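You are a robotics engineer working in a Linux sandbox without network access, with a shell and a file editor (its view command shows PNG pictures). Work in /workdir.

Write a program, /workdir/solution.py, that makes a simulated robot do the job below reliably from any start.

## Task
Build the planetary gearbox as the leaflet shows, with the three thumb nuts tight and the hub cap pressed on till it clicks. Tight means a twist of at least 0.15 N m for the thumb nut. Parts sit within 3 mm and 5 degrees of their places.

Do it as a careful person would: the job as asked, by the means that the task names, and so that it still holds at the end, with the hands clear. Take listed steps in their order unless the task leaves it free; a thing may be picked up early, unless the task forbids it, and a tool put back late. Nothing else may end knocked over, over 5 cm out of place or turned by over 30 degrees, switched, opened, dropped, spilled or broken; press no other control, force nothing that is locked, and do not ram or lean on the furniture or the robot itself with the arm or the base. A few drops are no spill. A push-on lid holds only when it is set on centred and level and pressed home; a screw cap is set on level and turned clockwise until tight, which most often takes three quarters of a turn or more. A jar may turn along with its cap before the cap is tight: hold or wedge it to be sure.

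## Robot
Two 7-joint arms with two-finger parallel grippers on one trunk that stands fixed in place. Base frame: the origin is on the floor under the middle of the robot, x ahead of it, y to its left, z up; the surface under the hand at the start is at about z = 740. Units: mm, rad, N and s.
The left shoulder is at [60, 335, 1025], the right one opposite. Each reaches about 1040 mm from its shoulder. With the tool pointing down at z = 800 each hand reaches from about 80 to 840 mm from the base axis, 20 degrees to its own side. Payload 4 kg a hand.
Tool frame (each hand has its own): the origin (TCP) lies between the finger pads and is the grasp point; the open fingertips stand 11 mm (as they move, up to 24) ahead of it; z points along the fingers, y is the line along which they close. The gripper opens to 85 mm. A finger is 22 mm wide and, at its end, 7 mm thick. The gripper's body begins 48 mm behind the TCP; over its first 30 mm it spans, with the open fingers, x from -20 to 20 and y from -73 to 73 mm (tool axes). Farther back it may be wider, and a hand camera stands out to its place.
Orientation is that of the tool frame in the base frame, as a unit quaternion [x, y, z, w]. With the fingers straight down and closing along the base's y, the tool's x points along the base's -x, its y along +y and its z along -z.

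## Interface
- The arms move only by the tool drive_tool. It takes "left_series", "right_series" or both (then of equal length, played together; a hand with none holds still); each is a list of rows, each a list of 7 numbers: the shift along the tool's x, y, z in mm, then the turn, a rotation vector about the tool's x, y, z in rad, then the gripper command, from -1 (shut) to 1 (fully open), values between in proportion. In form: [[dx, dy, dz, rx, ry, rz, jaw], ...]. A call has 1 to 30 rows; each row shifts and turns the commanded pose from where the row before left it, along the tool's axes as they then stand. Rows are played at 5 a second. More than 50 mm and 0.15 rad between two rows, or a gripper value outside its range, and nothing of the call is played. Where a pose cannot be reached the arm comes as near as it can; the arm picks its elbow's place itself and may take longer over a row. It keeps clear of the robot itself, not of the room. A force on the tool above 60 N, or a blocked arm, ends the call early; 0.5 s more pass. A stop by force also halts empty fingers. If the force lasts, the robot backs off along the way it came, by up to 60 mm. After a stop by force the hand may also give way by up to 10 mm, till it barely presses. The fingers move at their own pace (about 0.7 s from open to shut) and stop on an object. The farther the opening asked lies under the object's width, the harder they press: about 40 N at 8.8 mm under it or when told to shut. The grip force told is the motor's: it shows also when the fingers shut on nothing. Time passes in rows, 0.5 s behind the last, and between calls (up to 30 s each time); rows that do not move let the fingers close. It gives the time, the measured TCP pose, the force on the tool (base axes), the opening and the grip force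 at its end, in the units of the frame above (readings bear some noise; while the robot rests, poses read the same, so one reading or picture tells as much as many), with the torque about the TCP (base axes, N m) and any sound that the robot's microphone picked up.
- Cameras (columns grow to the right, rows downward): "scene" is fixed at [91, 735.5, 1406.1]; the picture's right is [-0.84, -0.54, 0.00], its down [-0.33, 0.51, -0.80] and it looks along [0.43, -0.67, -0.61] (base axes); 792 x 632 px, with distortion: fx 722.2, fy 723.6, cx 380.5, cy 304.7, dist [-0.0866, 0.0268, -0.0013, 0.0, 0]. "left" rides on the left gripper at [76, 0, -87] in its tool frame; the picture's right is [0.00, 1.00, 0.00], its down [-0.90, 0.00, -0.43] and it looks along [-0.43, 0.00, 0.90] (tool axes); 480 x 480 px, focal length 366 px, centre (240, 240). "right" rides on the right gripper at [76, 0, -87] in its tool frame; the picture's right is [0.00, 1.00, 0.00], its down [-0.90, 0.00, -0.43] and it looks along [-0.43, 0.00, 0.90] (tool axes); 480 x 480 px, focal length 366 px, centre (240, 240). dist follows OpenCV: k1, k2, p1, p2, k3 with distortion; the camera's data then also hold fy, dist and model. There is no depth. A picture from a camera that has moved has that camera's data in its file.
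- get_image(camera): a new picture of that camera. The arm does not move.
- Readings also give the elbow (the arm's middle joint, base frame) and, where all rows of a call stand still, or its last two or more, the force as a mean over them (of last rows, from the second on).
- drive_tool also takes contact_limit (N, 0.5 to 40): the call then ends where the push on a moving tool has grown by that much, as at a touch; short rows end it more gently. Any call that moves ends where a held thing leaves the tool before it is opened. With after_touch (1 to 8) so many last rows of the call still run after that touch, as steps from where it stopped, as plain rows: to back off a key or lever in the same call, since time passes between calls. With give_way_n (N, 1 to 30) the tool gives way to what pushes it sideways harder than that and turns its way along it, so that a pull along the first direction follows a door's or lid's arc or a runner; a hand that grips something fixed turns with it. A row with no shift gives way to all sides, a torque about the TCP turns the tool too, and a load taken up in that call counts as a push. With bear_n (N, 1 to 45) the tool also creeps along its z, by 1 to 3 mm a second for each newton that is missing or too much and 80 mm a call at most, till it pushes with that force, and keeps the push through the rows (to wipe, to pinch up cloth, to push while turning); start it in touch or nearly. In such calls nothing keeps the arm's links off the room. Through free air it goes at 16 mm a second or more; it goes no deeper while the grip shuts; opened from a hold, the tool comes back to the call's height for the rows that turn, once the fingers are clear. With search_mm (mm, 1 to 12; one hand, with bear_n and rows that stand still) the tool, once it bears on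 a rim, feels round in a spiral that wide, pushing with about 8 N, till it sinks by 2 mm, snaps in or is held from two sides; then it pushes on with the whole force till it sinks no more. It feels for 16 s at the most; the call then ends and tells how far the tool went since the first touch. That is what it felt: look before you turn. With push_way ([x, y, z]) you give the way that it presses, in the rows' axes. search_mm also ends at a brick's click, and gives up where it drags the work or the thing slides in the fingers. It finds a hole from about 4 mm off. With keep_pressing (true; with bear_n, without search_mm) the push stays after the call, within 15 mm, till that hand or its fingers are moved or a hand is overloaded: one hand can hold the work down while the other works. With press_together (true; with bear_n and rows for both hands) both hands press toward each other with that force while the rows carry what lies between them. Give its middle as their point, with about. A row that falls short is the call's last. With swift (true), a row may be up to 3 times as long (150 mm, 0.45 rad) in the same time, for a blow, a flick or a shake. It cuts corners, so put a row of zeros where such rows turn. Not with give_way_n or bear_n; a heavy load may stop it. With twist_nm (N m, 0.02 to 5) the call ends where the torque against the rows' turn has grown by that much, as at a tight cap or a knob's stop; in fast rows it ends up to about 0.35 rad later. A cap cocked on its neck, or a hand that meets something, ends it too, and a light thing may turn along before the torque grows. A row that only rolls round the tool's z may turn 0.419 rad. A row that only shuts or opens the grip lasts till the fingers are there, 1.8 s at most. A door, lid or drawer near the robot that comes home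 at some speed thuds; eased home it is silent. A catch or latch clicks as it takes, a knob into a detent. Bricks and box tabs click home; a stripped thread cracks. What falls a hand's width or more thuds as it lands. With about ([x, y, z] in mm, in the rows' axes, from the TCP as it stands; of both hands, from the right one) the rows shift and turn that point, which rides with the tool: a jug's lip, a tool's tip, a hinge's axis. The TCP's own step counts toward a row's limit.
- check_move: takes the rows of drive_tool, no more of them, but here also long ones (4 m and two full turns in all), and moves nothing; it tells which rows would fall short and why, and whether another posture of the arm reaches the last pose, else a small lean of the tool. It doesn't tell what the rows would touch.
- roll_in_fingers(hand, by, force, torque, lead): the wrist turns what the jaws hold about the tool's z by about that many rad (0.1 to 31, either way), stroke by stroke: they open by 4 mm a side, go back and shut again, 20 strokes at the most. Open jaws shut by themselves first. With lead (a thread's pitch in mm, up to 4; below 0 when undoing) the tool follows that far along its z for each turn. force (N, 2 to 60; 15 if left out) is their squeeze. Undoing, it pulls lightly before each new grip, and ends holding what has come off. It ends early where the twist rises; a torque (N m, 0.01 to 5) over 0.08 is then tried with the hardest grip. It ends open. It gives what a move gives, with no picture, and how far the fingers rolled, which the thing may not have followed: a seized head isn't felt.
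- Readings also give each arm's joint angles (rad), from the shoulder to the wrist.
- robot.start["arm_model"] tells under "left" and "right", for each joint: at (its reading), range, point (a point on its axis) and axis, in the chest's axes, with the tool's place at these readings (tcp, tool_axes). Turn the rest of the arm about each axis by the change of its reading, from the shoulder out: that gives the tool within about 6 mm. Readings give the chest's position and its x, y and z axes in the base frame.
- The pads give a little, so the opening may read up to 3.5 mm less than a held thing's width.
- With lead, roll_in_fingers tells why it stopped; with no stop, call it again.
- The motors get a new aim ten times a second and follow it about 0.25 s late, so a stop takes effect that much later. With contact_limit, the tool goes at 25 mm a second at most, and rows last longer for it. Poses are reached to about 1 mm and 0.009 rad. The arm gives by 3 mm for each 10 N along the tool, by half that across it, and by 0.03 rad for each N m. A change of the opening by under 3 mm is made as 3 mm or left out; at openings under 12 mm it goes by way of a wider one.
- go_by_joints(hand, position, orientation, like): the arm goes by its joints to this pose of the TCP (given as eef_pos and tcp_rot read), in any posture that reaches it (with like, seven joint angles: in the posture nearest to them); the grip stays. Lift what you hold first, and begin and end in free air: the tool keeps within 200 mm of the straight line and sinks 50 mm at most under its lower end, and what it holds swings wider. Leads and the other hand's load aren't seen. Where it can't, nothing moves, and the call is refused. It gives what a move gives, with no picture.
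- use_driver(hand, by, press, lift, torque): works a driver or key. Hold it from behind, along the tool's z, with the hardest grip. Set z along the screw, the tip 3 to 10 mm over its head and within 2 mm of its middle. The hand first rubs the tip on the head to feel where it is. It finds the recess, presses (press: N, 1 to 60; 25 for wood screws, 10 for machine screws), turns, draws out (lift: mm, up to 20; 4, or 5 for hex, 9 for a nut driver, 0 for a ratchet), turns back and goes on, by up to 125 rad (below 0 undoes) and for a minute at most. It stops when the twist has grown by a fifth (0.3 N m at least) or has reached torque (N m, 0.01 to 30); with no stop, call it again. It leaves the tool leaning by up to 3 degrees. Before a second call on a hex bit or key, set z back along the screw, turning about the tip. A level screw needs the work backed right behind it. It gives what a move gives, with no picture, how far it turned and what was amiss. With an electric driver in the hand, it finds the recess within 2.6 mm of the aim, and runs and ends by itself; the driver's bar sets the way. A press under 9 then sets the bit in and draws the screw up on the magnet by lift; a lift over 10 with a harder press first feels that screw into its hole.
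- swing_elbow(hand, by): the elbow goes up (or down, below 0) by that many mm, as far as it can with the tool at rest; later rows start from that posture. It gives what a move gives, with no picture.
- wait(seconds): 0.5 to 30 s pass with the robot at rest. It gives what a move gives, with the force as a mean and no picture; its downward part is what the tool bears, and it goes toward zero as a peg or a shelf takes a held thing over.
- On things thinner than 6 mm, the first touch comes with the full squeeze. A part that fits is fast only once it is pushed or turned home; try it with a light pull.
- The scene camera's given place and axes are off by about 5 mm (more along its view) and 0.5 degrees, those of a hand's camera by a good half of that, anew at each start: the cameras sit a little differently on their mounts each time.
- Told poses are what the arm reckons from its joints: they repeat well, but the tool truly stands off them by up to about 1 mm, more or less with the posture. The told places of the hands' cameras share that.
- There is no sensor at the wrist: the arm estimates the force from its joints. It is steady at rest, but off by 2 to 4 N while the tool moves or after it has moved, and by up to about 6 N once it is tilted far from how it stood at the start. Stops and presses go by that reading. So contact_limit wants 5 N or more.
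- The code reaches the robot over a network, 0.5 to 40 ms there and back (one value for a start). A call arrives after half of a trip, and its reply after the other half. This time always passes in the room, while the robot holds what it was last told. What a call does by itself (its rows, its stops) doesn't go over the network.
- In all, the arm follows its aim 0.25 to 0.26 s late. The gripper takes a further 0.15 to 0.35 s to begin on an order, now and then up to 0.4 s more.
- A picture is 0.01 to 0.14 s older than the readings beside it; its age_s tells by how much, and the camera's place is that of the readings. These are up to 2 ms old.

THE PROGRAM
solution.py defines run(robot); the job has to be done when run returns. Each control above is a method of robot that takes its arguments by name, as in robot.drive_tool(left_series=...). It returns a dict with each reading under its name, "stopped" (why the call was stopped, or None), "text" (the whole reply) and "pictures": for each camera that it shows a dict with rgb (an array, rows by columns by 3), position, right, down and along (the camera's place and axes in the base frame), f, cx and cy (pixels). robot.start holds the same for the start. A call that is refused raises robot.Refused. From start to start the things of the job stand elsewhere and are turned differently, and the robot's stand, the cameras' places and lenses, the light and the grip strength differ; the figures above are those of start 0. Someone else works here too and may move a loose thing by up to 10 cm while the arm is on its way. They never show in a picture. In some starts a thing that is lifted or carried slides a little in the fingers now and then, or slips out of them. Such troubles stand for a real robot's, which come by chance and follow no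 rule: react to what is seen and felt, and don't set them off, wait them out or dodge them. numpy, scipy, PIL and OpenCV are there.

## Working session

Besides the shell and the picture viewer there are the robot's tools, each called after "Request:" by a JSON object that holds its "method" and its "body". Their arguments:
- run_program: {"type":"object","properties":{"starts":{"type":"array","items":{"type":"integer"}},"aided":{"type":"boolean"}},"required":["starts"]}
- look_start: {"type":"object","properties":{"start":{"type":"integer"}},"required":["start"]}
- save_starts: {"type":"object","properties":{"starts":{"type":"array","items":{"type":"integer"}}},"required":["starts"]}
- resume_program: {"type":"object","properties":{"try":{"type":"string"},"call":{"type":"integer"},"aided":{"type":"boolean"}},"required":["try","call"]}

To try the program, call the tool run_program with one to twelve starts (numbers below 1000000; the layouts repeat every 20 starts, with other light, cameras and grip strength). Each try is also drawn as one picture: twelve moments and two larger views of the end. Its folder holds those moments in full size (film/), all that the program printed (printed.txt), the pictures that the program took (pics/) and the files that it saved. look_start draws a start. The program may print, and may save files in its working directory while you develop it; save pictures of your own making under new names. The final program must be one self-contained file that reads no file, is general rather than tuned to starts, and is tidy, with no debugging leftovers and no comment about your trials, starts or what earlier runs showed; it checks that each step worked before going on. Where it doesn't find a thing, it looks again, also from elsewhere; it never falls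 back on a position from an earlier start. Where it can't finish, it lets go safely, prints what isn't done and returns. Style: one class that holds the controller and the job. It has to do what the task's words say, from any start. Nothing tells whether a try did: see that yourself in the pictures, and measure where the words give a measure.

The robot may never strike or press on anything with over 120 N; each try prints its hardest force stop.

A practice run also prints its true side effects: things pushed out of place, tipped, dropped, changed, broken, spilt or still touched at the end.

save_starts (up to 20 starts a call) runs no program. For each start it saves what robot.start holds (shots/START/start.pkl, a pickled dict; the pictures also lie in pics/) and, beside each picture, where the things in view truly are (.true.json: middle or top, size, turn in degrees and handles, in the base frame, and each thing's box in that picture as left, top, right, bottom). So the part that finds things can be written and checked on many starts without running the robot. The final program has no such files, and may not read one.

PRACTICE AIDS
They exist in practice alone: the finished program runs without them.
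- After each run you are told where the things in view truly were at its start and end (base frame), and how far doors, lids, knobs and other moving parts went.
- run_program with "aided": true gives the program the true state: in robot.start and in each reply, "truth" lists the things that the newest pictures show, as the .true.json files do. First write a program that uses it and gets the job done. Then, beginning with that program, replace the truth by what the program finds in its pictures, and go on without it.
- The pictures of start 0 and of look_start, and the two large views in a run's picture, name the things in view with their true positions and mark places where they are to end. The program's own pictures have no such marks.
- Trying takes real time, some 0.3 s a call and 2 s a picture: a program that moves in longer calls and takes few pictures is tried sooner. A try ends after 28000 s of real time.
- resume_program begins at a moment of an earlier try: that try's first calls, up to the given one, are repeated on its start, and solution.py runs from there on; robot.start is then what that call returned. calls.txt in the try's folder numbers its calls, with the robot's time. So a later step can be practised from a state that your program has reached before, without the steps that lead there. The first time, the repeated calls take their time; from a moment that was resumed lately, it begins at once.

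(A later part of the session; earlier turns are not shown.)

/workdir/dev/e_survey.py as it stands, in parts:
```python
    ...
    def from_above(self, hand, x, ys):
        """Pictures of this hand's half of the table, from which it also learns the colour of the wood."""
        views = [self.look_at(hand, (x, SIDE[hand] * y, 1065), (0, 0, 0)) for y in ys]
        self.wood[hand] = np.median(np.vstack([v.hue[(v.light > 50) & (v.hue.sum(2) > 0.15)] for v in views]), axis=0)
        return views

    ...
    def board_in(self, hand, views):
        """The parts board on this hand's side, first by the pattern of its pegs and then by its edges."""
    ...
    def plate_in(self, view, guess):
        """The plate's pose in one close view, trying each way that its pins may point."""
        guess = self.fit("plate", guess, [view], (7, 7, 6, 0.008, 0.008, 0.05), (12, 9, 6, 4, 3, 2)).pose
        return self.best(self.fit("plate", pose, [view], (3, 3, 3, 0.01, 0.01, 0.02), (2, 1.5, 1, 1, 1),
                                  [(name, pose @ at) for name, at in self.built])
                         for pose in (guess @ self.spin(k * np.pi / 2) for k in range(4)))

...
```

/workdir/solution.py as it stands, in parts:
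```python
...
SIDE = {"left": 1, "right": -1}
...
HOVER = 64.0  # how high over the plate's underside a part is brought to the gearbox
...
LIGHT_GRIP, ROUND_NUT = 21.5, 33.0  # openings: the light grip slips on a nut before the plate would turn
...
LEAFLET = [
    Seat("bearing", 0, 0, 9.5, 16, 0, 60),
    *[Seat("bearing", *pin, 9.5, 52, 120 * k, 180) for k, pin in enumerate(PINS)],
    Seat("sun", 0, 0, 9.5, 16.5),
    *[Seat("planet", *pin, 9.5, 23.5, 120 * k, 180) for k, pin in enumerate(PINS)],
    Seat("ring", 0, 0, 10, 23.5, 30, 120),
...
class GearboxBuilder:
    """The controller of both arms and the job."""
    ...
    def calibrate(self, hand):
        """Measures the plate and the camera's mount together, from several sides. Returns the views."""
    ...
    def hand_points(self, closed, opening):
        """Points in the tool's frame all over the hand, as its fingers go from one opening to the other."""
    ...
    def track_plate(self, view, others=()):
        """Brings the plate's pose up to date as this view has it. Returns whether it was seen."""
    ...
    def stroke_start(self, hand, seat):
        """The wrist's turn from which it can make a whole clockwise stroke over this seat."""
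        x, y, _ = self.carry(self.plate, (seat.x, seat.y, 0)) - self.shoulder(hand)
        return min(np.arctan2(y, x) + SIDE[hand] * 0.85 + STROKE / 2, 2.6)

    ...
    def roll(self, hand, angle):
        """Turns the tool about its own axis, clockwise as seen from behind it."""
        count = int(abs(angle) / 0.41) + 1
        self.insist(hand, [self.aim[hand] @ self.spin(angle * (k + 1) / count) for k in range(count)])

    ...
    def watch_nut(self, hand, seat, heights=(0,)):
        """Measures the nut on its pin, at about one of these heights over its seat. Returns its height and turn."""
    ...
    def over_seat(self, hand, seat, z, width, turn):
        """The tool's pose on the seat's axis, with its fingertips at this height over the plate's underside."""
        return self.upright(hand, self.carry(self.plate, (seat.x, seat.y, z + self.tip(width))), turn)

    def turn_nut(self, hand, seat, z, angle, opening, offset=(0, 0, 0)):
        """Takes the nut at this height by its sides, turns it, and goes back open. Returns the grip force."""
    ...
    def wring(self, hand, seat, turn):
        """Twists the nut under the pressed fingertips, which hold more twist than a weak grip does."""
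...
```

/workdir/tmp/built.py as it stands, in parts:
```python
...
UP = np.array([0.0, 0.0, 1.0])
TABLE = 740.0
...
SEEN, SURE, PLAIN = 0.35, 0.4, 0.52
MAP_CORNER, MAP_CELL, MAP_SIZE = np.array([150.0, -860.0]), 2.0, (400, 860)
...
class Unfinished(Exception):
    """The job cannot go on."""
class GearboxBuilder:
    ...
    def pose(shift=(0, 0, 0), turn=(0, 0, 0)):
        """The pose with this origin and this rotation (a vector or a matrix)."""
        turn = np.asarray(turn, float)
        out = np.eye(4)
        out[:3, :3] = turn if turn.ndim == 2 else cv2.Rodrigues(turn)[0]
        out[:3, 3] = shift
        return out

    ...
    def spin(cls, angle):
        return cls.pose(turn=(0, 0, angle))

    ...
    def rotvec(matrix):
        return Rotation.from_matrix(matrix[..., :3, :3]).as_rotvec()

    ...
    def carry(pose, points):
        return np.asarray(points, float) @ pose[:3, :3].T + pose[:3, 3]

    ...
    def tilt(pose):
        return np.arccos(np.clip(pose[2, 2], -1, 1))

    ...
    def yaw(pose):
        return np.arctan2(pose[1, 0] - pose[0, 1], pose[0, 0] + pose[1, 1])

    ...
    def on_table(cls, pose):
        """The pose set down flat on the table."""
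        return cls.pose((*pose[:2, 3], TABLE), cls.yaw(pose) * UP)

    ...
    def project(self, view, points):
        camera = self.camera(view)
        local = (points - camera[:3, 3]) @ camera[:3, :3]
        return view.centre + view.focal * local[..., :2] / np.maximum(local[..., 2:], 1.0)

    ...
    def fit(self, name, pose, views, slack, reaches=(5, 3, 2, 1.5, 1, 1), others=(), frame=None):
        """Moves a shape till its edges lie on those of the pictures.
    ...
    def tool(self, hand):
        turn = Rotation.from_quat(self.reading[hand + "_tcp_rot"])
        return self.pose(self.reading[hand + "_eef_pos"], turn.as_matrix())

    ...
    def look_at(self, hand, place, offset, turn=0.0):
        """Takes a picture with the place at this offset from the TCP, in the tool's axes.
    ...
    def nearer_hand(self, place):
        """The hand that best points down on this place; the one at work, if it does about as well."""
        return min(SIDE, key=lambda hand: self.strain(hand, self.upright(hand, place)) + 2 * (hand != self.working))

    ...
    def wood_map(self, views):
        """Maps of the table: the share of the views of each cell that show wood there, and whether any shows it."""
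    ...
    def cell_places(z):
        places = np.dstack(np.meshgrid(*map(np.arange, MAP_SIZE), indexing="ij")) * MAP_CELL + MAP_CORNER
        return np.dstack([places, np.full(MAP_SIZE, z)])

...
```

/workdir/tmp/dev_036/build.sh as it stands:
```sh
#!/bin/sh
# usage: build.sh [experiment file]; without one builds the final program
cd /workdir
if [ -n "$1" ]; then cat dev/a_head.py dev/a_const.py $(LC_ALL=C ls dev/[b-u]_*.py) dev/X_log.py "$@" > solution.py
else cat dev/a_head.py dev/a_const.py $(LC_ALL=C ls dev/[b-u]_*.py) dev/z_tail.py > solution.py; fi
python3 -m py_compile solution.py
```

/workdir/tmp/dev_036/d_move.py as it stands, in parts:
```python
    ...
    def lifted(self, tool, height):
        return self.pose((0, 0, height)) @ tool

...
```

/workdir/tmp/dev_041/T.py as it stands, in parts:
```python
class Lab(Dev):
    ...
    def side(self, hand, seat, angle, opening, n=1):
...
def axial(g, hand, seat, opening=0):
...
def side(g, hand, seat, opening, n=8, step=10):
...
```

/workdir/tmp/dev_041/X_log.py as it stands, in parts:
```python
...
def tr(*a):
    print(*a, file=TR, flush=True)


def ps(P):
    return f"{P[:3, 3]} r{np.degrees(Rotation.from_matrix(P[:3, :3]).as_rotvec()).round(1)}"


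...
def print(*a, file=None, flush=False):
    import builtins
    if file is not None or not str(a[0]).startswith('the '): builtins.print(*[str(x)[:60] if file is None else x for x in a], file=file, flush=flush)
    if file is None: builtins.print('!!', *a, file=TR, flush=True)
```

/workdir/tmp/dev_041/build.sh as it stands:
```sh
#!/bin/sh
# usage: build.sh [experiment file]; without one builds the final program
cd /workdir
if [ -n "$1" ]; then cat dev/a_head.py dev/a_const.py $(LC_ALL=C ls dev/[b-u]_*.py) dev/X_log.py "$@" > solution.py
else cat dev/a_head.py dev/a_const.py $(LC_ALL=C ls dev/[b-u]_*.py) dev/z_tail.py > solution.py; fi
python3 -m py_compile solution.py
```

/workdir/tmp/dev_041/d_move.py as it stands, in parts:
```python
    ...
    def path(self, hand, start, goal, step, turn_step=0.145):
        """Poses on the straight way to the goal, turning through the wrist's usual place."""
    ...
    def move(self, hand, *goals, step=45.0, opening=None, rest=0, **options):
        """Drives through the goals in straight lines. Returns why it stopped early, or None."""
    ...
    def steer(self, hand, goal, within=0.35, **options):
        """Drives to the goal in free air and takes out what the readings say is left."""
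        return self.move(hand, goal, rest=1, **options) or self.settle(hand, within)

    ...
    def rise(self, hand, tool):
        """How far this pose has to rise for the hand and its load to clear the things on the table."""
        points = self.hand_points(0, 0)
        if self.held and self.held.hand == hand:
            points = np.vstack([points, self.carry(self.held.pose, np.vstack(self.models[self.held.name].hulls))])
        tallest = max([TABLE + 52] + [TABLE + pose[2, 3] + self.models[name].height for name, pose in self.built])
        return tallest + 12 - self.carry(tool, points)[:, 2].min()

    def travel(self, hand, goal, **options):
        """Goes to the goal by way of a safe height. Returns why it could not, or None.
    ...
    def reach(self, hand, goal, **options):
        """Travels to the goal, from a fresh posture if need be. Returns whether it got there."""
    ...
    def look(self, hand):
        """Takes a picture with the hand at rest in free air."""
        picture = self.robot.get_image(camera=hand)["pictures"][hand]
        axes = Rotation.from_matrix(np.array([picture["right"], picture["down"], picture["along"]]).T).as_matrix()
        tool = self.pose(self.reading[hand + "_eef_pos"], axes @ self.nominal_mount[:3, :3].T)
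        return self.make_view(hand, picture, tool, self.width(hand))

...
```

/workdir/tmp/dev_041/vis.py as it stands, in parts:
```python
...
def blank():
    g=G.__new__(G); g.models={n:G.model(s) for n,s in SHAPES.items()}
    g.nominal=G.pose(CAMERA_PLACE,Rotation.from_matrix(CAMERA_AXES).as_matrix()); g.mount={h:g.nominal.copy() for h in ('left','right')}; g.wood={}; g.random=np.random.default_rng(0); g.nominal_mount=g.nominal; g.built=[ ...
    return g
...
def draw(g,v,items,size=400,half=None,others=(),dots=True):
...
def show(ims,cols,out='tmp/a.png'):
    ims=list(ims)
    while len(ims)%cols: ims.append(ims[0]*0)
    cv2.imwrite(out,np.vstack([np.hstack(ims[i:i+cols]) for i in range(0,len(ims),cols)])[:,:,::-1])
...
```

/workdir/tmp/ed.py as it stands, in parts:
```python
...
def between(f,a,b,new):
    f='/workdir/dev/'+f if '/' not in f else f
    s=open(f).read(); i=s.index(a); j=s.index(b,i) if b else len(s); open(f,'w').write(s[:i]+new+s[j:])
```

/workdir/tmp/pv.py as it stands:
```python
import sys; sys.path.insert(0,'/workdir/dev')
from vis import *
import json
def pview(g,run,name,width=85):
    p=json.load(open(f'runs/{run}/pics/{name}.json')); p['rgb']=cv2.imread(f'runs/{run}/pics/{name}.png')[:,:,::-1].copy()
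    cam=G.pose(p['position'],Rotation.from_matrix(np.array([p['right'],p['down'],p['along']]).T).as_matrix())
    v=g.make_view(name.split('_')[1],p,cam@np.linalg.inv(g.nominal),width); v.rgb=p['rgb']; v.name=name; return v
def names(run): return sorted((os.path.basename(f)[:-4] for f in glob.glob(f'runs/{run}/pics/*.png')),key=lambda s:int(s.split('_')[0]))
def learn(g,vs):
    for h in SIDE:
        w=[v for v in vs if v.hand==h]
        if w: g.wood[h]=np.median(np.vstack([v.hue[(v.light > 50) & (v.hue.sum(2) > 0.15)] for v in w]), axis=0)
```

```bash
cd /workdir && cat dev/T.py dev/E10.py dev/E11.py dev/R.py; ls runs | grep -E "^0(29|30|31|32)" | tr '\n' ' '
```

```text
class Lab(Dev):
    def truth(self, hand, seat):
        out = self.robot.get_image(camera=hand)
        at = self.carry(self.plate, (seat.x, seat.y, 0))
        T = out['truth']
        nuts = [t for t in T if 'nut' in t['name'] and np.hypot(*(np.array(t['centre'][:2]) - at[:2])) < 20]
        pl = [t for t in T if t['name'] == 'gearbox plate']
        if not getattr(self, 'shown', 0): self.shown = 1; tr(nuts, pl)
        return (nuts[0]['yaw'] - pl[0]['yaw'] if nuts and pl else None), pl and (*pl[0]['centre'][:2], pl[0]['yaw'])

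    def note(self, hand, seat, what=''):
        r = self.reading
        tr(f'  #{self.robot.n} {what} truth', self.truth(hand, seat), 'F', r[hand + '_force'], 'Q', r[hand + '_ft_torque'], 'at', (self.tool(hand) - self.plate @ self.pose((seat.x, seat.y, seat.z + 14.1 + 24.2)))[:3, 3], 'w', self.width(hand), r[hand + '_grasp_force'])

    def side(self, hand, seat, angle, opening, n=1):
        grip, turn = GRIPS['nut'], self.stroke_start(hand, seat)
        self.track_plate(self.look(hand))
        self.steer(hand, self.over_seat(hand, seat, seat.z + grip.levels[0], grip.width, turn), 0.6, step=5)
        self.move(hand, opening=opening, rest=2)
        for _ in range(n):
            self.roll(hand, angle); self.note(hand, seat, f'side {opening}')
        self.move(hand, opening=33, rest=1); self.roll(hand, -angle * n); self.note(hand, seat, 'open')


def true_yaw(g, hand, seat, what=''):
    back = g.aim[hand]
    if 5 < g.width(hand) < 28: g.move(hand, opening=33, rest=1)
    g.move(hand, g.lifted(back, 25), step=10)
    place = g.carry(g.plate, (seat.x, seat.y, seat.z))
    g.track_plate(g.look_at(hand, place, (10, 0, 95), g.wrist_turn(hand, back)[2].clip(-1.2, 1.2)))
    tr('  TRUE', what, g.truth(hand, seat))


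def drag(g, hand, seat, most, steps=16, lever=9.0, force=45, along='y', step=5):
    turn = g.stroke_start(hand, seat) - 0.8
    mid = g.over_seat(hand, seat, seat.z + 14.1, 0, turn)
    tool = mid @ g.pose((0, lever + 7, 0) if along == 'y' else (lever + 11, 0, 0))
    g.reach(hand, g.lifted(tool, 15), opening=0)
    g.watch_nut(hand, seat)
    mid = g.over_seat(hand, seat, seat.z + 14.1, 0, turn)
    tool = mid @ g.pose((0, lever + 7, 0) if along == 'y' else (lever + 11, 0, 0))
    g.steer(hand, g.lifted(tool, 3)); F0 = np.array(g.reading[hand + '_force'])
    g.press_on(hand, tool, force)
    axis = mid[:3, 3]
    for k in range(steps):
        r = (g.tool(hand)[:3, 3] - axis) * (1, 1, 0); F = np.array(g.reading[hand + '_force']) - F0; Q = g.reading[hand + '_ft_torque'][2]
        u = r / np.linalg.norm(r); t = np.cross(UP, u)
        try: z, a = GearboxBuilder.watch_nut(g, hand, seat)
        except Setback: a = np.nan
        tr(f'   {k} r {np.linalg.norm(r):.1f} ang {np.degrees(np.arctan2(r[1], r[0])):.1f} Ft {F @ t:.1f} Fr {F @ u:.1f} Fz {F[2]:.1f} Q {Q} T {Q + np.cross(r, F)[2] / 1000:.2f} yaw {np.degrees(a) % 30:.1f} dz {g.tool(hand)[2, 3] - tool[2, 3]:.1f} plate', g.plate[:2, 3], f'{np.degrees(g.yaw(g.plate)):.1f}')
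        if F @ t > most: break
        g.insist(hand, [g.pose(-t * np.radians(step) * 16 * s) @ g.aim[hand] for s in (0.5, 1, 1, 1)])
    here = g.tool(hand); tool[:2, 3] = here[:2, 3]
    g.ease_off(hand, tool)


def axial(g, hand, seat, opening=0):
    grip, turn = GRIPS['nut'], g.stroke_start(hand, seat) - 1
    tool = g.over_seat(hand, seat, seat.z + 9, grip.width, turn)
    g.reach(hand, g.lifted(tool, 15), opening=33); g.track_plate(g.look(hand))
    tool = g.over_seat(hand, seat, seat.z + 9, grip.width, turn)
    g.steer(hand, tool); g.move(hand, opening=opening, rest=2)
    z0, f0, out = g.tool(hand)[2, 3], g.reading[hand + '_force'][2], []
    for k in range(14):
        g.insist(hand, [g.lifted(g.aim[hand], -1.5)] * 3)
        out.append(f"{g.tool(hand)[2, 3] - z0:.1f}:{g.reading[hand + '_force'][2] - f0:.1f}")
        if g.tool(hand)[2, 3] - z0 < -4.5: break
    tr('  AXIAL told', g.reading[hand + '_grasp_force'], ' '.join(out))
    g.move(hand, tool, rest=1); g.move(hand, opening=33, rest=1); g.move(hand, g.lifted(tool, 15))


def side(g, hand, seat, opening, n=8, step=10):
    grip, turn = GRIPS['nut'], g.stroke_start(hand, seat) - 0.5
    g.reach(hand, g.over_seat(hand, seat, seat.z + 20, grip.width, turn), opening=33); g.track_plate(g.look(hand))
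    g.steer(hand, g.over_seat(hand, seat, seat.z + grip.levels[0], grip.width, turn), 0.4, step=5)
    idle, Q = [], []
    for _ in range(n):
        g.roll(hand, np.radians(2)); idle.append(g.reading[hand + '_ft_torque'][2])
    g.move(hand, opening=opening, rest=2)
    g.roll(hand, np.radians(30))
    for _ in range(n):
        g.roll(hand, np.radians(step)); Q.append(g.reading[hand + '_ft_torque'][2])
    tr(f'  SIDE told {g.reading[hand + "_grasp_force"]} idle {np.mean(idle):.3f} slip {np.mean(Q):.3f} net {np.mean(Q) - np.mean(idle):.3f}', idle, Q)
    g.move(hand, opening=33, rest=1)


def press(g, hand, seat, roll=0.0, level=0.0, steps=4, step=15, opening=0, lean=(0, 0), force=45, hold=1.2, stop=4.5):
    turn = g.stroke_start(hand, seat) + roll
    g.reach(hand, g.over_seat(hand, seat, seat.z + 24, 0, turn), opening=opening); g.track_plate(g.look(hand))
    tool = g.over_seat(hand, seat, seat.z + 14.1, 0, turn)
    tip = g.carry(tool, (0, 0, 24.2))
    tool = g.pose(tip, np.radians([*lean, 0])) @ g.pose(-tip) @ tool
    g.steer(hand, g.lifted(tool, 2))
    inward = (g.shoulder(hand) - tool[:3, 3]) * (1, 1, 0); inward /= np.linalg.norm(inward)
    out = []
    def bear(angle):
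        here = g.tool(hand); astray = g.astray(hand, tool)
        room = 34 - np.linalg.norm((here - g.aim[hand])[:3, 3])
        depth = min((0.2 if angle else 0.55) * (force - g.reading[hand + '_force'][2]), 8, room)
        shift = depth * (0.19 * inward - UP) - astray * max(1 - hold / (np.linalg.norm(astray) + 1e-9), 0)
        tilt = level * np.cross(here[:3, 2], tool[:3, 2]) * (g.reading[hand + '_force'][2] > 10)
        p = g.aim[hand][:3, 3]
        g.insist(hand, [g.pose(p + shift * s, tilt * s) @ g.pose(-p) @ g.aim[hand] @ g.spin(angle * s) for s in (0.5, 1, 1)])
        here = g.tool(hand)
        if angle or depth < 1.5: out.append(f"[l{np.degrees(-here[:2, 2]).round(1)} a{g.astray(hand, tool)[:2].round(1)} F{np.round(g.reading[hand + '_force'])} Q{g.reading[hand + '_ft_torque'][2]}]")
        return depth
    try:
        for _ in range(9):
            if bear(0) < 1.5: break
        for _ in range(steps):
            bear(np.radians(step))
            if np.linalg.norm(g.astray(hand, tool)) > stop: break
    except Setback as e: out.append(str(e))
    free = g.upright(hand, tool[:3, 3] + 8 * UP, g.wrist_turn(hand, g.aim[hand])[2]); g.move(hand, free, step=9, rest=1)
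    tr('    ', ' '.join(out))


def reseat(g, hand, seat):
    for roll in (-1.2, -2.0):
        press(g, hand, seat, roll, 0.6, 4, -15)
    side(g, hand, seat, 22.5, 3, 45)


def run(robot):
    g = Lab(robot)
    try:
        experiment(g)
    except Exception as e:
        tr('!! CRASH', traceback.format_exc()); print('CRASH', repr(e)[:200])
    finally:
        g.keep('end')
        g.save()




def experiment(g):
    g.restore('028_start30', 'f13'); g.robot.n = 541
    seat, hand = LEAFLET[13], 'left'
    g.run_down(hand, seat)
    side(g, hand, seat, 22.5, 4, 35); side(g, hand, seat, 22.5, 2, 25); true_yaw(g, hand, seat, 'light'); g.keep('light')
    for z in (5.5, 20):
        t = g.stroke_start(hand, seat)
        g.reach(hand, g.over_seat(hand, seat, seat.z + z, 25, t), opening=33); out = []
        for k in range(14):
            out.append(np.degrees(GearboxBuilder.watch_nut(g, hand, seat)[1]) % 30); g.roll(hand, np.radians(5))
        tr('  yaws', z, np.round(out, 1))
    side(g, hand, seat, 0, 6, 5); true_yaw(g, hand, seat, 'hard')
    axial(g, hand, seat)
    for kw in (dict(), dict(level=.6), dict(level=.6, roll=-1.57), dict(roll=-1.57), dict(level=.6, steps=10, hold=0.5, stop=6)):
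        press(g, hand, seat, **kw); true_yaw(g, hand, seat, kw)
        reseat(g, hand, seat); true_yaw(g, hand, seat, 'reseated')


def run(robot):
    g = Dev(robot)
    def q(h, t): tr(t, h, g.robot.n, g.tool(h)[:3, 3], np.degrees(g.reading[h + '_joint angles']).round(), np.round(g.reading[h + '_elbow']), g.width(h))
    def gbj(goal, **kw):
        try:
            g.reading = robot.go_by_joints(hand=h, position=goal[:3, 3].tolist(), orientation=Rotation.from_matrix(goal[:3, :3]).as_quat().tolist(), **kw)
            g.aim[h] = g.tool(h); q(h, '   ok'); return True
        except robot.Refused as e: tr('   refused', str(e)[:400])
    def swing():
        try: g.reading = robot.swing_elbow(hand=h, by=250); q(h, 'swung')
        except robot.Refused as e: tr('   swing refused', str(e)[:400])
    try:
        h = 'left'; g.opening[h] = 13; q(h, 'start')
        spot = g.resting_pose(h); wrist = g.wrist(spot)
        straight = g.pose(wrist, (0, -1.0, 0)) @ g.pose(-wrist) @ spot
        g.move(h, g.lifted(g.aim[h], 90), spot); q(h, 'spot'); swing()
        if not gbj(spot, like=RESTING_JOINTS):
            g.move(h, straight); q(h, 'straight'); swing()
            if not gbj(straight, like=RESTING_JOINTS):
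                like = list(g.reading[h + '_joint angles']); like[4:] = like[4] - np.pi, -like[5], g.wrap(like[6] + np.pi)
                gbj(straight, like=like)
        g.move(h, spot); q(h, 'end')
    except Exception as e:
        tr('!! CRASH', traceback.format_exc())


def run(robot):
    g = Dev(robot)
    try:
        g.restore(RUN, KEY)
        g.robot.start.update(left_eef_pos=[422, 183, 1076], right_eef_pos=[415, -197, 1072])
        first = len(g.built) - str(KEY).startswith('f')
        for number in range(first, min(first + COUNT, len(LEAFLET))):
            tr('step', number, g.do_step(number))
        g.withdraw()
    except Unfinished as e:
        print(e)
    except Exception as e:
        tr('!! CRASH', traceback.format_exc()); print('CRASH', repr(e)[:200])
    finally:
        g.keep('end')
        g.save()
029_start38 030_start38 031_start38 032_start30 
```

```bash
cd /workdir && cp -r dev tmp/dev_046 && cat > tmp/t83.py <<'E'
from pv import *
import time
R='046_start137'; g=blank()
V={n:pview(g,R,n) for n in names(R) if int(n.split('_')[0])>=357}
learn(g,[V['357_right'],V['360_left']])
def old(wood,seen):
    radius = np.hypot(*np.mgrid[-62:63, -62:63]) * MAP_CELL
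    inside, outside = radius < 76, (radius > 110) & (radius < 124)
    score = cv2.filter2D(seen - wood, -1, inside / inside.sum()) + cv2.filter2D(wood, -1, 1.5 * outside / outside.sum())
    return g.cell_places(TABLE)[np.unravel_index(score.argmax(), MAP_SIZE)]
def square(wood,seen):
    best=[]
    for angle in np.radians(np.arange(0, 90, 5)):
        out = np.abs(np.dstack(np.mgrid[-70:71, -70:71]) * MAP_CELL @ g.spin(angle)[:2, :2]).max(2) - 78
        inside, outside = out < -2, (out > 4) & (out < 20)
        score = cv2.filter2D(seen - wood, -1, inside / inside.sum()) + cv2.filter2D(wood, -1, 1.5*outside / outside.sum())
        best.append((score.max(),angle,g.cell_places(TABLE)[np.unravel_index(score.argmax(), MAP_SIZE)]))
    return max(best,key=lambda b:b[0])
if __name__=='__main__':
  for a,b,c in (('357_right','360_left','362_left'),('366_right','369_left','371_left'),('374_right','378_left','381_left')):
    views=[V[a],V[b]]; wood, seen = g.wood_map(views); middle=old(wood,seen)
    view = min(views, key=lambda v: np.linalg.norm(g.project(v, middle) - v.centre + (0, 70)))
    t=time.time()
    fits=[g.fit("plate", g.pose(middle+(dx,dy,0), angle * UP), [view],(9, 9, 3, 0.005, 0.005, 0.15), (9, 6, 4, 3, 2, 1.5, 1, 1)) for angle in np.radians(np.arange(0, 90, 10)) for dx in (-16,0,16) for dy in (-16,0,16)]
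    r=g.best(fits); print('grid',r.pose[:3,3],np.degrees(g.yaw(r.pose)),r.support,sum(f.support>.3 for f in fits),time.time()-t)
    t=time.time(); s,a,m=square(wood,seen); print('square',s,np.degrees(a),m,time.time()-t)
E
python3 tmp/t83.py
```

```text
grid [461.06 -83.32 739.84] 71.17242276245481 0.4940041983258052 4 2.2156028747558594
square 2.2194943 70.0 [460. -80. 740.] 0.5973520278930664
grid [460.88 -82.53 739.21] 71.20521182152879 0.5241702415751189 4 2.2353358268737793
square 2.222615 70.0 [460. -80. 740.] 0.5367825031280518
grid [460.42 -83.66 739.68] 71.29840950248163 0.46918458528060475 3 2.3795220851898193
square 2.244228 75.0 [464. -84. 740.] 0.5232803821563721
```

```bash
cd /workdir && cat > tmp/e47.py <<'E'
from ed import *
between('e_survey.py','    def find_plate(self):','    def board_in(','''    def plate_from_above(self, views):
        """The rough pose of the plate, as a square with wood all round it."""
        wood, seen = self.wood_map(views)
        fits = []
        for angle in np.radians(np.arange(0, 90, 7.5)):
            beyond = np.abs(np.dstack(np.mgrid[-70:71, -70:71]) * MAP_CELL @ self.spin(angle)[:2, :2]).max(2) - 78
            inside, outside = beyond < -2, (beyond > 4) & (beyond < 20)
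            score = cv2.filter2D(seen - wood, -1, inside / inside.sum())
            score += cv2.filter2D(wood, -1, 1.5 * outside / outside.sum())
            middle = self.cell_places(TABLE)[np.unravel_index(score.argmax(), MAP_SIZE)]
            view = min(views, key=lambda v: np.linalg.norm(self.project(v, middle) - v.centre + (0, 70)))
            fits.append(self.fit("plate", self.pose(middle, angle * UP), [view],
                                 (9, 9, 3, 0.005, 0.005, 0.15), (9, 6, 4, 3, 2, 1.5, 1, 1)))
        return self.best(fits).pose

    def find_plate(self):
        """Looks for the plate from above and then from close by, and notes its pose."""
        for x, y in ((500, 0), (420, 120), (590, 120)):
            rough = self.plate_from_above(self.from_above("right", x, (y,)) + self.from_above("left", x, (y,)))
            hand = self.nearer_hand(rough[:3, 3] + 150 * UP)
            fit = self.plate_in(self.look_at(hand, rough[:3, 3], (-10, 0, 170)), rough)
            if fit.support > SURE:
                self.plate = self.on_table(fit.pose)
                return
        raise Unfinished("the plate was not found")

''')
E
python3 tmp/e47.py && cat > tmp/t84.py <<'E'
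from pv import *
import time
g=blank()
def test(R,a,b,c):
    vs=[pview(g,R,n) for n in (a,b,c)]; learn(g,vs[:1]); learn(g,vs[1:2])
    t=time.time(); r=g.plate_from_above(vs[:2]); f=g.plate_in(vs[2],r)
    print(R,a,r[:3,3].round(),round(np.degrees(g.yaw(r))),'->',f.pose[:3,3].round(),round(np.degrees(g.yaw(f.pose))),f's{f.support:.2f} {time.time()-t:.1f}s','' if f.support>.45 else 'BAD')
for t in (('357_right','360_left','362_left'),('366_right','369_left','371_left'),('374_right','378_left','381_left')): test('046_start137',*t)
for R in sorted(glob.glob('runs/04[1456]_*')):
    R=R[5:]; N=[n for n in names(R) if not n.startswith('000')]
    test(R,*N[:3])
E
python3 tmp/t84.py
```

```text
046_start137 357_right [461. -83. 740.] 71 -> [458. -81. 740.] -19 s0.57 0.7s 
046_start137 366_right [461. -83. 739.] 71 -> [458. -81. 740.] -19 s0.58 0.7s 
046_start137 374_right [460. -84. 740.] 71 -> [458. -82. 740.] -19 s0.58 0.7s 
041_start61 008_right [607.  92. 743.] 4 -> [607.  92. 742.] -86 s0.64 0.6s 
041_start63 007_right [649. -21. 742.] 7 -> [651. -24. 744.] -83 s0.71 0.7s 
041_start64 007_right [446. -63. 741.] 0 -> [445. -64. 732.] -89 s0.61 0.6s 
041_start68 009_right [530.  32. 736.] 72 -> [530.  33. 736.] -108 s0.70 0.6s 
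041_start70 008_right [644.  17. 738.] -19 -> [643.  18. 738.] -19 s0.69 0.6s 
041_start71 008_right [595. -53. 737.] -18 -> [593. -49. 738.] -17 s0.69 0.6s 
041_start73 009_right [437.  46. 740.] 7 -> [437.  46. 740.] -83 s0.59 0.6s 
041_start77 008_right [ 477. -102.  737.] -9 -> [ 480. -106.  741.] -9 s0.60 0.6s 
044_start100 009_right [607.  38. 739.] 82 -> [607.  38. 739.] 82 s0.71 0.7s 
044_start102 008_right [ 567. -102.  739.] -3 -> [ 572. -103.  740.] -93 s0.61 0.7s 
044_start105 007_right [558. -64. 735.] 88 -> [560. -64. 742.] 89 s0.66 0.7s 
044_start106 008_right [524.  -7. 738.] 10 -> [520.  -3. 744.] -80 s0.65 0.7s 
044_start107 008_right [487.  82. 743.] -2 -> [487.  81. 743.] -92 s0.62 0.7s 
044_start109 009_right [574. 105. 744.] 82 -> [574. 105. 744.] 82 s0.69 0.7s 
044_start112 008_right [530.  -2. 743.] 10 -> [526.  -9. 741.] -80 s0.68 0.7s 
044_start114 009_right [502.  85. 739.] 0 -> [503.  85. 738.] -90 s0.66 0.7s 
044_start115 008_right [564. -14. 739.] -4 -> [561. -13. 742.] -94 s0.67 0.7s 
044_start116 008_right [566.  86. 734.] 66 -> [566.  87. 735.] 66 s0.67 0.7s 
044_start118 008_right [531.  -8. 741.] 0 -> [532.  -6. 744.] -90 s0.64 0.7s 
044_start119 008_right [577.  41. 737.] -5 -> [577.  41. 737.] -95 s0.65 0.7s 
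045_start120 009_right [610.  36. 736.] 81 -> [610.  37. 736.] 81 s0.67 0.7s 
045_start121 009_right [605.  97. 735.] 4 -> [605.  96. 734.] -86 s0.67 0.7s 
045_start122 008_right [ 572. -102.  743.] -3 -> [ 572. -102.  742.] -93 s0.68 0.7s 
045_start123 008_right [646. -23. 737.] 7 -> [648. -24. 737.] -83 s0.69 0.7s 
045_start124 008_right [446. -66. 741.] 0 -> [447. -64. 742.] -89 s0.65 0.7s 
045_start125 008_right [563. -59. 740.] 89 -> [558. -60. 738.] 89 s0.66 0.8s 
045_start126 007_right [520.  -7. 737.] 10 -> [525.  -4. 738.] -80 s0.66 0.7s 
045_start127 008_right [486.  87. 743.] -2 -> [485.  87. 744.] -92 s0.64 0.8s 
045_start128 009_right [534.  29. 740.] 72 -> [534.  29. 739.] -108 s0.66 0.8s 
045_start129 009_right [574. 103. 743.] 82 -> [574. 104. 743.] 82 s0.62 0.7s 
045_start130 009_right [646.  22. 741.] -19 -> [646.  23. 741.] -19 s0.70 0.7s 
045_start131 007_right [595. -48. 742.] -17 -> [594. -45. 741.] -18 s0.67 0.7s 
046_start132 008_right [527.  -8. 742.] 9 -> [529.  -7. 737.] -80 s0.69 0.7s 
046_start133 008_right [437.  46. 738.] 7 -> [436.  45. 739.] -83 s0.65 0.7s 
046_start134 009_right [506.  90. 739.] 0 -> [504.  90. 737.] -90 s0.58 0.7s 
046_start135 007_right [567. -10. 740.] -4 -> [565.  -9. 737.] -93 s0.63 0.7s 
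046_start136 009_right [571.  88. 739.] 65 -> [571.  89. 738.] 65 s0.62 0.7s 
046_start137 007_right [ 483. -104.  740.] -9 -> [ 480. -103.  740.] -9 s0.66 0.7s 
046_start138 007_right [530.  -4. 735.] 0 -> [530.  -4. 735.] -90 s0.61 0.7s 
046_start139 009_right [580.  35. 742.] -5 -> [580.  36. 742.] -95 s0.66 0.7s 
046_start145 008_right [561. -63. 746.] 89 -> [559. -63. 740.] 89 s0.65 0.7s 
046_start148 009_right [532.  34. 741.] 72 -> [531.  34. 740.] -108 s0.67 0.7s 
046_start153 009_right [435.  43. 739.] 8 -> [436.  43. 740.] -82 s0.71 0.7s 
046_start157 007_right [ 481. -104.  738.] -9 -> [ 483. -103.  744.] -9 s0.71 0.7s 
```

```bash
cd /workdir && cat > tmp/t85.py <<'E'
from pv import *
R='046_start137'; g=blank(); v=pview(g,R,'349_right',14); learn(g,[pview(g,R,'357_right')])
rng=np.random.default_rng(0); out=[]
for k in range(500):
    P=v.tool@g.pose((0,0,rng.uniform(12,32)),(rng.normal(0,.25),rng.normal(0,.3),rng.normal(0,.25)))@g.pose((0,-57.8,7),(np.pi,0,0))@g.spin(rng.uniform(0,.17))
    f=g.fit('ring',P,[v],(3,3,5,.2,.2,.2),(12,9,7,5,3,2,1.5,1,1))
    if f.count>200: out.append(f)
out.sort(key=lambda f:-f.support)
for b in out[:4]:
    H=np.linalg.inv(v.tool)@b.pose; hull=g.carry(b.pose,np.vstack(g.models['ring'].hulls))
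    print(round(b.support,2),b.count,b.pose[:3,3],'tilt',round(np.degrees(g.tilt(b.pose))),'in tool',H[:3,3],np.degrees(g.rotvec(H@g.pose(turn=(np.pi,0,0)))),'lowest',hull[hull[:,2].argmin()])
show([draw(g,v,[('ring',out[0].pose)],700,half=330)],1)
E
python3 tmp/t85.py
```

```text
0.52 370 [ 489.91 -117.07  787.54] tilt 14 in tool [-15.38 -52.48  44.21] [ -8.12 -11.53 -19.89] lowest [433.46 -90.42 771.97]
0.45 361 [ 489.8  -117.05  789.04] tilt 15 in tool [-15.33 -52.59  42.71] [ -7.81 -12.93 -19.78] lowest [435.39 -87.   772.41]
0.33 312 [ 487.64 -115.06  791.27] tilt 8 in tool [-12.76 -54.01  40.49] [ -4.19  -6.9  -19.17] lowest [432.25 -83.57 782.33]
0.33 292 [ 485.8  -118.2   800.08] tilt 24 in tool [-15.12 -56.69  31.65] [  0.88 -24.1   -7.6 ] lowest [465.31 -62.98 774.07]
```

```bash
cd /workdir && cat > tmp/e48.py <<'E'
from ed import *
between('d_move.py','    def rise(self, hand, tool):','    def travel(','''    def rise(self, hand, tool):
        """How far this pose has to rise for the hand and its load to clear the things on the table.

        A load that stands far out from the fingers gets room to sag.
        """
        points, room = self.hand_points(0, 0), 12
        if self.held and self.held.hand == hand:
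            load = self.carry(self.held.pose, np.vstack(self.models[self.held.name].hulls))
            points, room = np.vstack([points, load]), max(room, 0.3 * np.linalg.norm(load[:, :2], axis=1).max())
        tallest = max([TABLE + 52] + [TABLE + pose[2, 3] + self.models[name].height for name, pose in self.built])
        return tallest + room - self.carry(tool, points)[:, 2].min()

''')
E
python3 tmp/e48.py
python3 - <<'E'
import glob,os
for R,want in (('046_start133',('965_right','966_right','978_right')),('046_start137',('355_right',))):
    N=sorted((os.path.basename(f)[:-4] for f in glob.glob(f'/workdir/runs/{R}/pics/*.png')),key=lambda s:int(s.split('_')[0]))
    N=[n for n in N if not n.startswith('000')]
    C=[l.split() for l in open(f'/workdir/runs/{R}/calls.txt') if 'get_image' in l]
    print(len(N),len(C))
    for n,c in zip(N,C):
        if n in want: print(n,c)
E
cat > dev/E12.py <<'E'


def experiment(g):
    hand = 'right'
    g.reading = g.robot.wait(seconds=0.5)
    g.aim = {h: g.tool(h) for h in SIDE}; g.opening[hand] = 33; g.working = hand
    g.plate = g.pose((432, 47, 740), (0, 0, np.radians(-84.5)))
    g.built = [(s.name, g.pose((s.x, s.y, s.z))) for s in LEAFLET[:15]]
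    seat = LEAFLET[14]
    g.park = lambda h: None
    g.move(hand, g.lifted(g.aim[hand], 40), step=10)
    g.calibrate(hand); tr('plate', ps(g.plate))
    start = g.stroke_start(hand, seat)

    def back():
        g.reach(hand, g.over_seat(hand, seat, HOVER + 8, ROUND_NUT, start), opening=ROUND_NUT)
        g.track_plate(g.look(hand))
        g.steer(hand, g.over_seat(hand, seat, seat.z + 5.5, 25, start), 0.6, step=5)

    def see(what):
        z, a = g.watch_nut(hand, seat)
        tr(f'{what}: turn {np.degrees(a) % 30:.1f} plate', g.plate[:2, 3], f'{np.degrees(g.yaw(g.plate)):.1f}')

    def stroke(deg, opening, n=1):
        for _ in range(n):
            f = GearboxBuilder.turn_nut(g, hand, seat, seat.z, np.radians(deg), opening)
            see(f'  open {opening} by {deg} told {f}')

    def loosen():
        g.steer(hand, g.over_seat(hand, seat, seat.z + 5.5, 25, start - 1), 0.6, step=5)
        g.move(hand, opening=0, rest=2); g.roll(hand, np.radians(-40)); g.move(hand, opening=33, rest=1)
        g.steer(hand, g.over_seat(hand, seat, seat.z + 5.5, 25, start), 0.6, step=5); see('loosened')

    back(); see('as found'); see('as found')
    for _ in range(2):
        loosen(); stroke(45, LIGHT_GRIP, 4)
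    for force in (4, 8):
        loosen()
        g.steer(hand, g.over_seat(hand, seat, seat.z + 5.5, 25, start - 1), 0.6, step=5)
        g.reading = g.robot.roll_in_fingers(hand=hand, by=1.3, force=force); tr('   ', g.reading['text'][:200].replace('\n', ' '))
        g.aim[hand] = g.tool(hand); g.opening[hand] = 33
        g.steer(hand, g.over_seat(hand, seat, seat.z + 5.5, 25, start), 0.6, step=5); see(f'rolled with {force}')
    stroke(45, LIGHT_GRIP, 3); stroke(20, 0, 2); stroke(60, 0, 3)
    side(g, hand, seat, 0, 10, 5); back(); see('after FT')
    axial(g, hand, seat); back(); see('after axial')
    for b in (1.57, 0):
        g.wring(hand, seat, start - b); see(f'wring {b}')
    loosen(); stroke(45, LIGHT_GRIP, 3)
    for b in (1.57, 0):
        g.wring(hand, seat, start - b); see(f'wring {b}')
E
sh dev/build.sh dev/T.py dev/E12.py && tail -5 solution.py
```

```text
322 322
965_right ['905', '1270.7', 's', 'get_image']
966_right ['906', '1270.9', 's', 'get_image']
978_right ['918', '1281.0', 's', 'get_image']
108 108
355_right ['316', '428.4', 's', 'get_image']
    for b in (1.57, 0):
        g.wring(hand, seat, start - b); see(f'wring {b}')
    loosen(); stroke(45, LIGHT_GRIP, 3)
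    for b in (1.57, 0):
        g.wring(hand, seat, start - b); see(f'wring {b}')
```

Request:
{"method": "resume_program", "body": {"try": "046_start133", "call": 906}}

```text
start 133: the program crashed; ended at 1522 s after 188 calls; force stops 0; side effects: none; picture: runs/047_start133/film.png
truly, at the start (base frame, mm): gearbox plate middle [435.0, 45.0, 766.0], turned -83.0 degrees; ball bearing middle [305.0, 390.0, 758.0], turned -90.0 degrees; ball bearing middle [305.0, 330.0, 758.0], turned -90.0 degrees; ball bearing middle [305.0, 270.0, 758.0], turned -90.0 degrees; planet gear middle [332.0, 447.0, 753.0], turned -144.0 degrees; gear spacer middle [355.0, 338.0, 758.0], turned -14.0 degrees; planet gear middle [259.0, 290.0, 754.0], turned 179.0 degrees; gear spacer middle [478.0, 180.0, 758.0], turned -5.0 degrees; planet gear middle [375.0, 220.0, 756.0], turned -68.0 degrees; gear spacer middle [338.0, 275.0, 758.0], turned 177.0 degrees; sun gear middle [537.0, 421.0, 761.0], turned 0.0 degrees; ring gear middle [421.0, -148.0, 756.0], turned -85.0 degrees; spider plate middle [511.0, -279.0, 758.0], turned -69.0 degrees; hand wheel middle [392.0, -260.0, 772.0], turned 9.0 degrees; thumb nut middle [256.0, -129.0, 747.0], turned -136.0 degrees; thumb nut middle [267.0, -171.0, 750.0], turned 27.0 degrees
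truly, at the end (base frame, mm): gearbox plate middle [425.0, 32.0, 766.0], turned -96.0 degrees; planet gear middle [461.0, 29.0, 757.0], turned 127.0 degrees; gear spacer middle [411.0, 65.0, 766.0], turned 11.0 degrees; planet gear middle [410.0, 65.0, 757.0], turned 125.0 degrees; gear spacer middle [404.0, 3.0, 766.0], turned -41.0 degrees; planet gear middle [404.0, 3.0, 757.0], turned -114.0 degrees; sun gear middle [425.0, 32.0, 762.0], turned -31.0 degrees; ring gear middle [425.0, 32.0, 757.0], turned -157.0 degrees; spider plate middle [434.0, 32.0, 779.0], turned -96.0 degrees; hand wheel middle [392.0, -260.0, 772.0], turned 9.0 degrees; thumb nut middle [256.0, -129.0, 747.0], turned -136.0 degrees; thumb nut middle [411.0, 65.0, 790.0], turned -34.0 degrees; hub cap middle [424.0, -357.0, 751.0], turned -3.0 degrees; parts board middle [410.0, 300.0, 750.0], turned -90.0 degrees; parts board middle [422.0, -203.0, 756.0], turned -89.0 degrees; leaflet middle [698.0, 98.0, 873.0], turned -89.0 degrees
CRASH Setback('the plate is not where it was')
Traceback (most recent call last):
  File "solution.py", line 2155, in run
    g.keep('end')
    ~~~~~~^^^^^^^
  File "solution.py", line 1899, in keep
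    self.states[key] = (self.robot.n, zlib.compress(pickle.dumps({k: v for k, v in vars(self).items() if k not in ('robot', 'models', 'log', 'states', 'reading', 't0', 'rng')}), 1))
                                                    ~~~~~~~~~~~~^^^^^^^^^^^^^^^^^^^^^^^^^^^^^^^^^^^^^^^^^^^^^^^^^^^^^^^^^^^^^^^^^^^^^^^^^^^^^^^^^^^^^^^^^^^^^^^^^^^^^^^^^^^^^^^^
AttributeError: Can't get local object 'experiment.<locals>.<lambda>'
```

```bash
cd /workdir; cut -c1-330 runs/047_start133/trace.txt | head -70
```

```text
plate [432.04  45.14 740.02] r[  0.   -0.  -84.1]
as found: turn 22.9 plate [432.13  44.85] -84.1
as found: turn 21.6 plate [432.12  44.85] -84.1
  plate v7 [-0.68  0.11 -0.1 ] [-0.    0.    1.17] True
loosened: turn 0.1 plate [431.43  44.96] -83.0
  open 21.5 by 45 told 16.1: turn 0.1 plate [431.51  44.26] -83.0
  open 21.5 by 45 told 18.3: turn 26.3 plate [431.42  44.34] -82.7
  open 21.5 by 45 told 17.0: turn 24.5 plate [431.2   44.44] -83.2
  open 21.5 by 45 told 17.0: turn 23.9 plate [431.22  44.31] -83.4
loosened: turn 3.5 plate [431.29  44.11] -82.9
  open 21.5 by 45 told 21.2: turn 28.1 plate [431.17  43.94] -82.9
  open 21.5 by 45 told 17.6: turn 27.2 plate [431.14  42.84] -83.3
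  open 21.5 by 45 told 16.6: turn 26.7 plate [430.55  42.2 ] -83.3
  plate v16 [ 0.01 -1.47 -0.08] [-0.02  0.04 -0.08] True
  open 21.5 by 45 told 18.5: turn 26.0 plate [430.56  40.73] -83.4
  plate v17 [-0.43 -0.4   0.64] [ 0.01 -0.01  1.28] True
loosened: turn 5.0 plate [430.14  40.33] -82.1
    #91 t1396 roll_in_fingers {'by': 1.3, 'force': 4} pos[407.8  68.5 811.8] F[ 0.4 -0.2  0.5] w36.7 stop=it turns too hard, or the strokes slip, at about 0.37 N m
    t: 1395.8 left_eef_pos: [400.4, 388.8, 1000.6] left_tcp_rot: [0.709, -0.705, 0.0, 0.001] left_force: [2.8, 0.2, -1.0] left_mean force: [2.82, 0.21, -0.96] left_ft_torque: [0.02, 0.47, 0.04] left_width
rolled with 4: turn 20.2 plate [430.08  40.37] -81.9
  plate v19 [ 0.09 -0.25  0.07] [-0.    0.01  0.71] True
loosened: turn 28.0 plate [430.17  40.12] -81.2
    #102 t1436 roll_in_fingers {'by': 1.3, 'force': 8} pos[408.   67.5 813.2] F[0.2 0.  0.8] w36.7 stop=it turns too hard, or the strokes slip, at about 0.45 N m
    t: 1436.1 left_eef_pos: [400.4, 388.8, 1000.6] left_tcp_rot: [0.709, -0.705, 0.0, 0.001] left_force: [2.9, 0.0, -1.0] left_mean force: [2.93, 0.07, -1.03] left_ft_torque: [0.11, 0.49, 0.0] left_width:
rolled with 8: turn 20.8 plate [429.69  40.2 ] -81.3
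  open 21.5 by 45 told 17.5: turn 20.6 plate [429.72  39.21] -81.4
  open 21.5 by 45 told 16.3: turn 19.9 plate [429.91  38.78] -81.6
  open 21.5 by 45 told 19.5: turn 19.8 plate [429.9   38.67] -81.7
  open 0 by 20 told 43.8: turn 18.5 plate [430.02  38.47] -82.2
  open 0 by 20 told 43.7: turn 18.8 plate [430.51  38.13] -82.5
  plate v26 [-0.23 -1.18  0.08] [ 0.   -0.   -1.12] True
  open 0 by 60 told 44.3: turn 17.0 plate [430.28  36.95] -83.7
  plate v27 [-0.27 -0.84  0.57] [ 0.   -0.04 -1.13] True
  open 0 by 60 told 43.5: turn 18.8 plate [430.01  36.11] -84.8
  plate v28 [-0.3  -1.04 -0.24] [ 0.    0.01 -1.04] True
  open 0 by 60 told 43.4: turn 18.1 plate [429.71  35.06] -85.8
  SIDE told 43.7 idle 0.170 slip 0.498 net 0.328 [0.05, 0.16, 0.14, 0.22, 0.28, 0.07, 0.25, 0.14, 0.24, 0.15] [0.46, 0.44, 0.44, 0.35, 0.68, 0.62, 0.56, 0.53, 0.4, 0.5]
  plate v30 [0. 0. 0.] [-0. -0.  0.] False
  plate v31 [0. 0. 0.] [-0. -0.  0.] False
!! CRASH Traceback (most recent call last):
  File "solution.py", line 2151, in run
    experiment(g)
    ~~~~~~~~~~^^^
  File "solution.py", line 2202, in experiment
    side(g, hand, seat, 0, 10, 5); back(); see('after FT')
                                           ~~~^^^^^^^^^^^^
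  File "solution.py", line 2179, in see
    z, a = g.watch_nut(hand, seat)
           ~~~~~~~~~~~^^^^^^^^^^^^
  File "solution.py", line 1995, in watch_nut
    z, a = super().watch_nut(hand, *args)
           ~~~~~~~~~~~~~~~~~^^^^^^^^^^^^^
  File "solution.py", line 1611, in watch_nut
    raise Setback("the plate is not where it was")
<run_path>.Setback: the plate is not where it was

!! CRASH Setback('the plate is not where it was')
```

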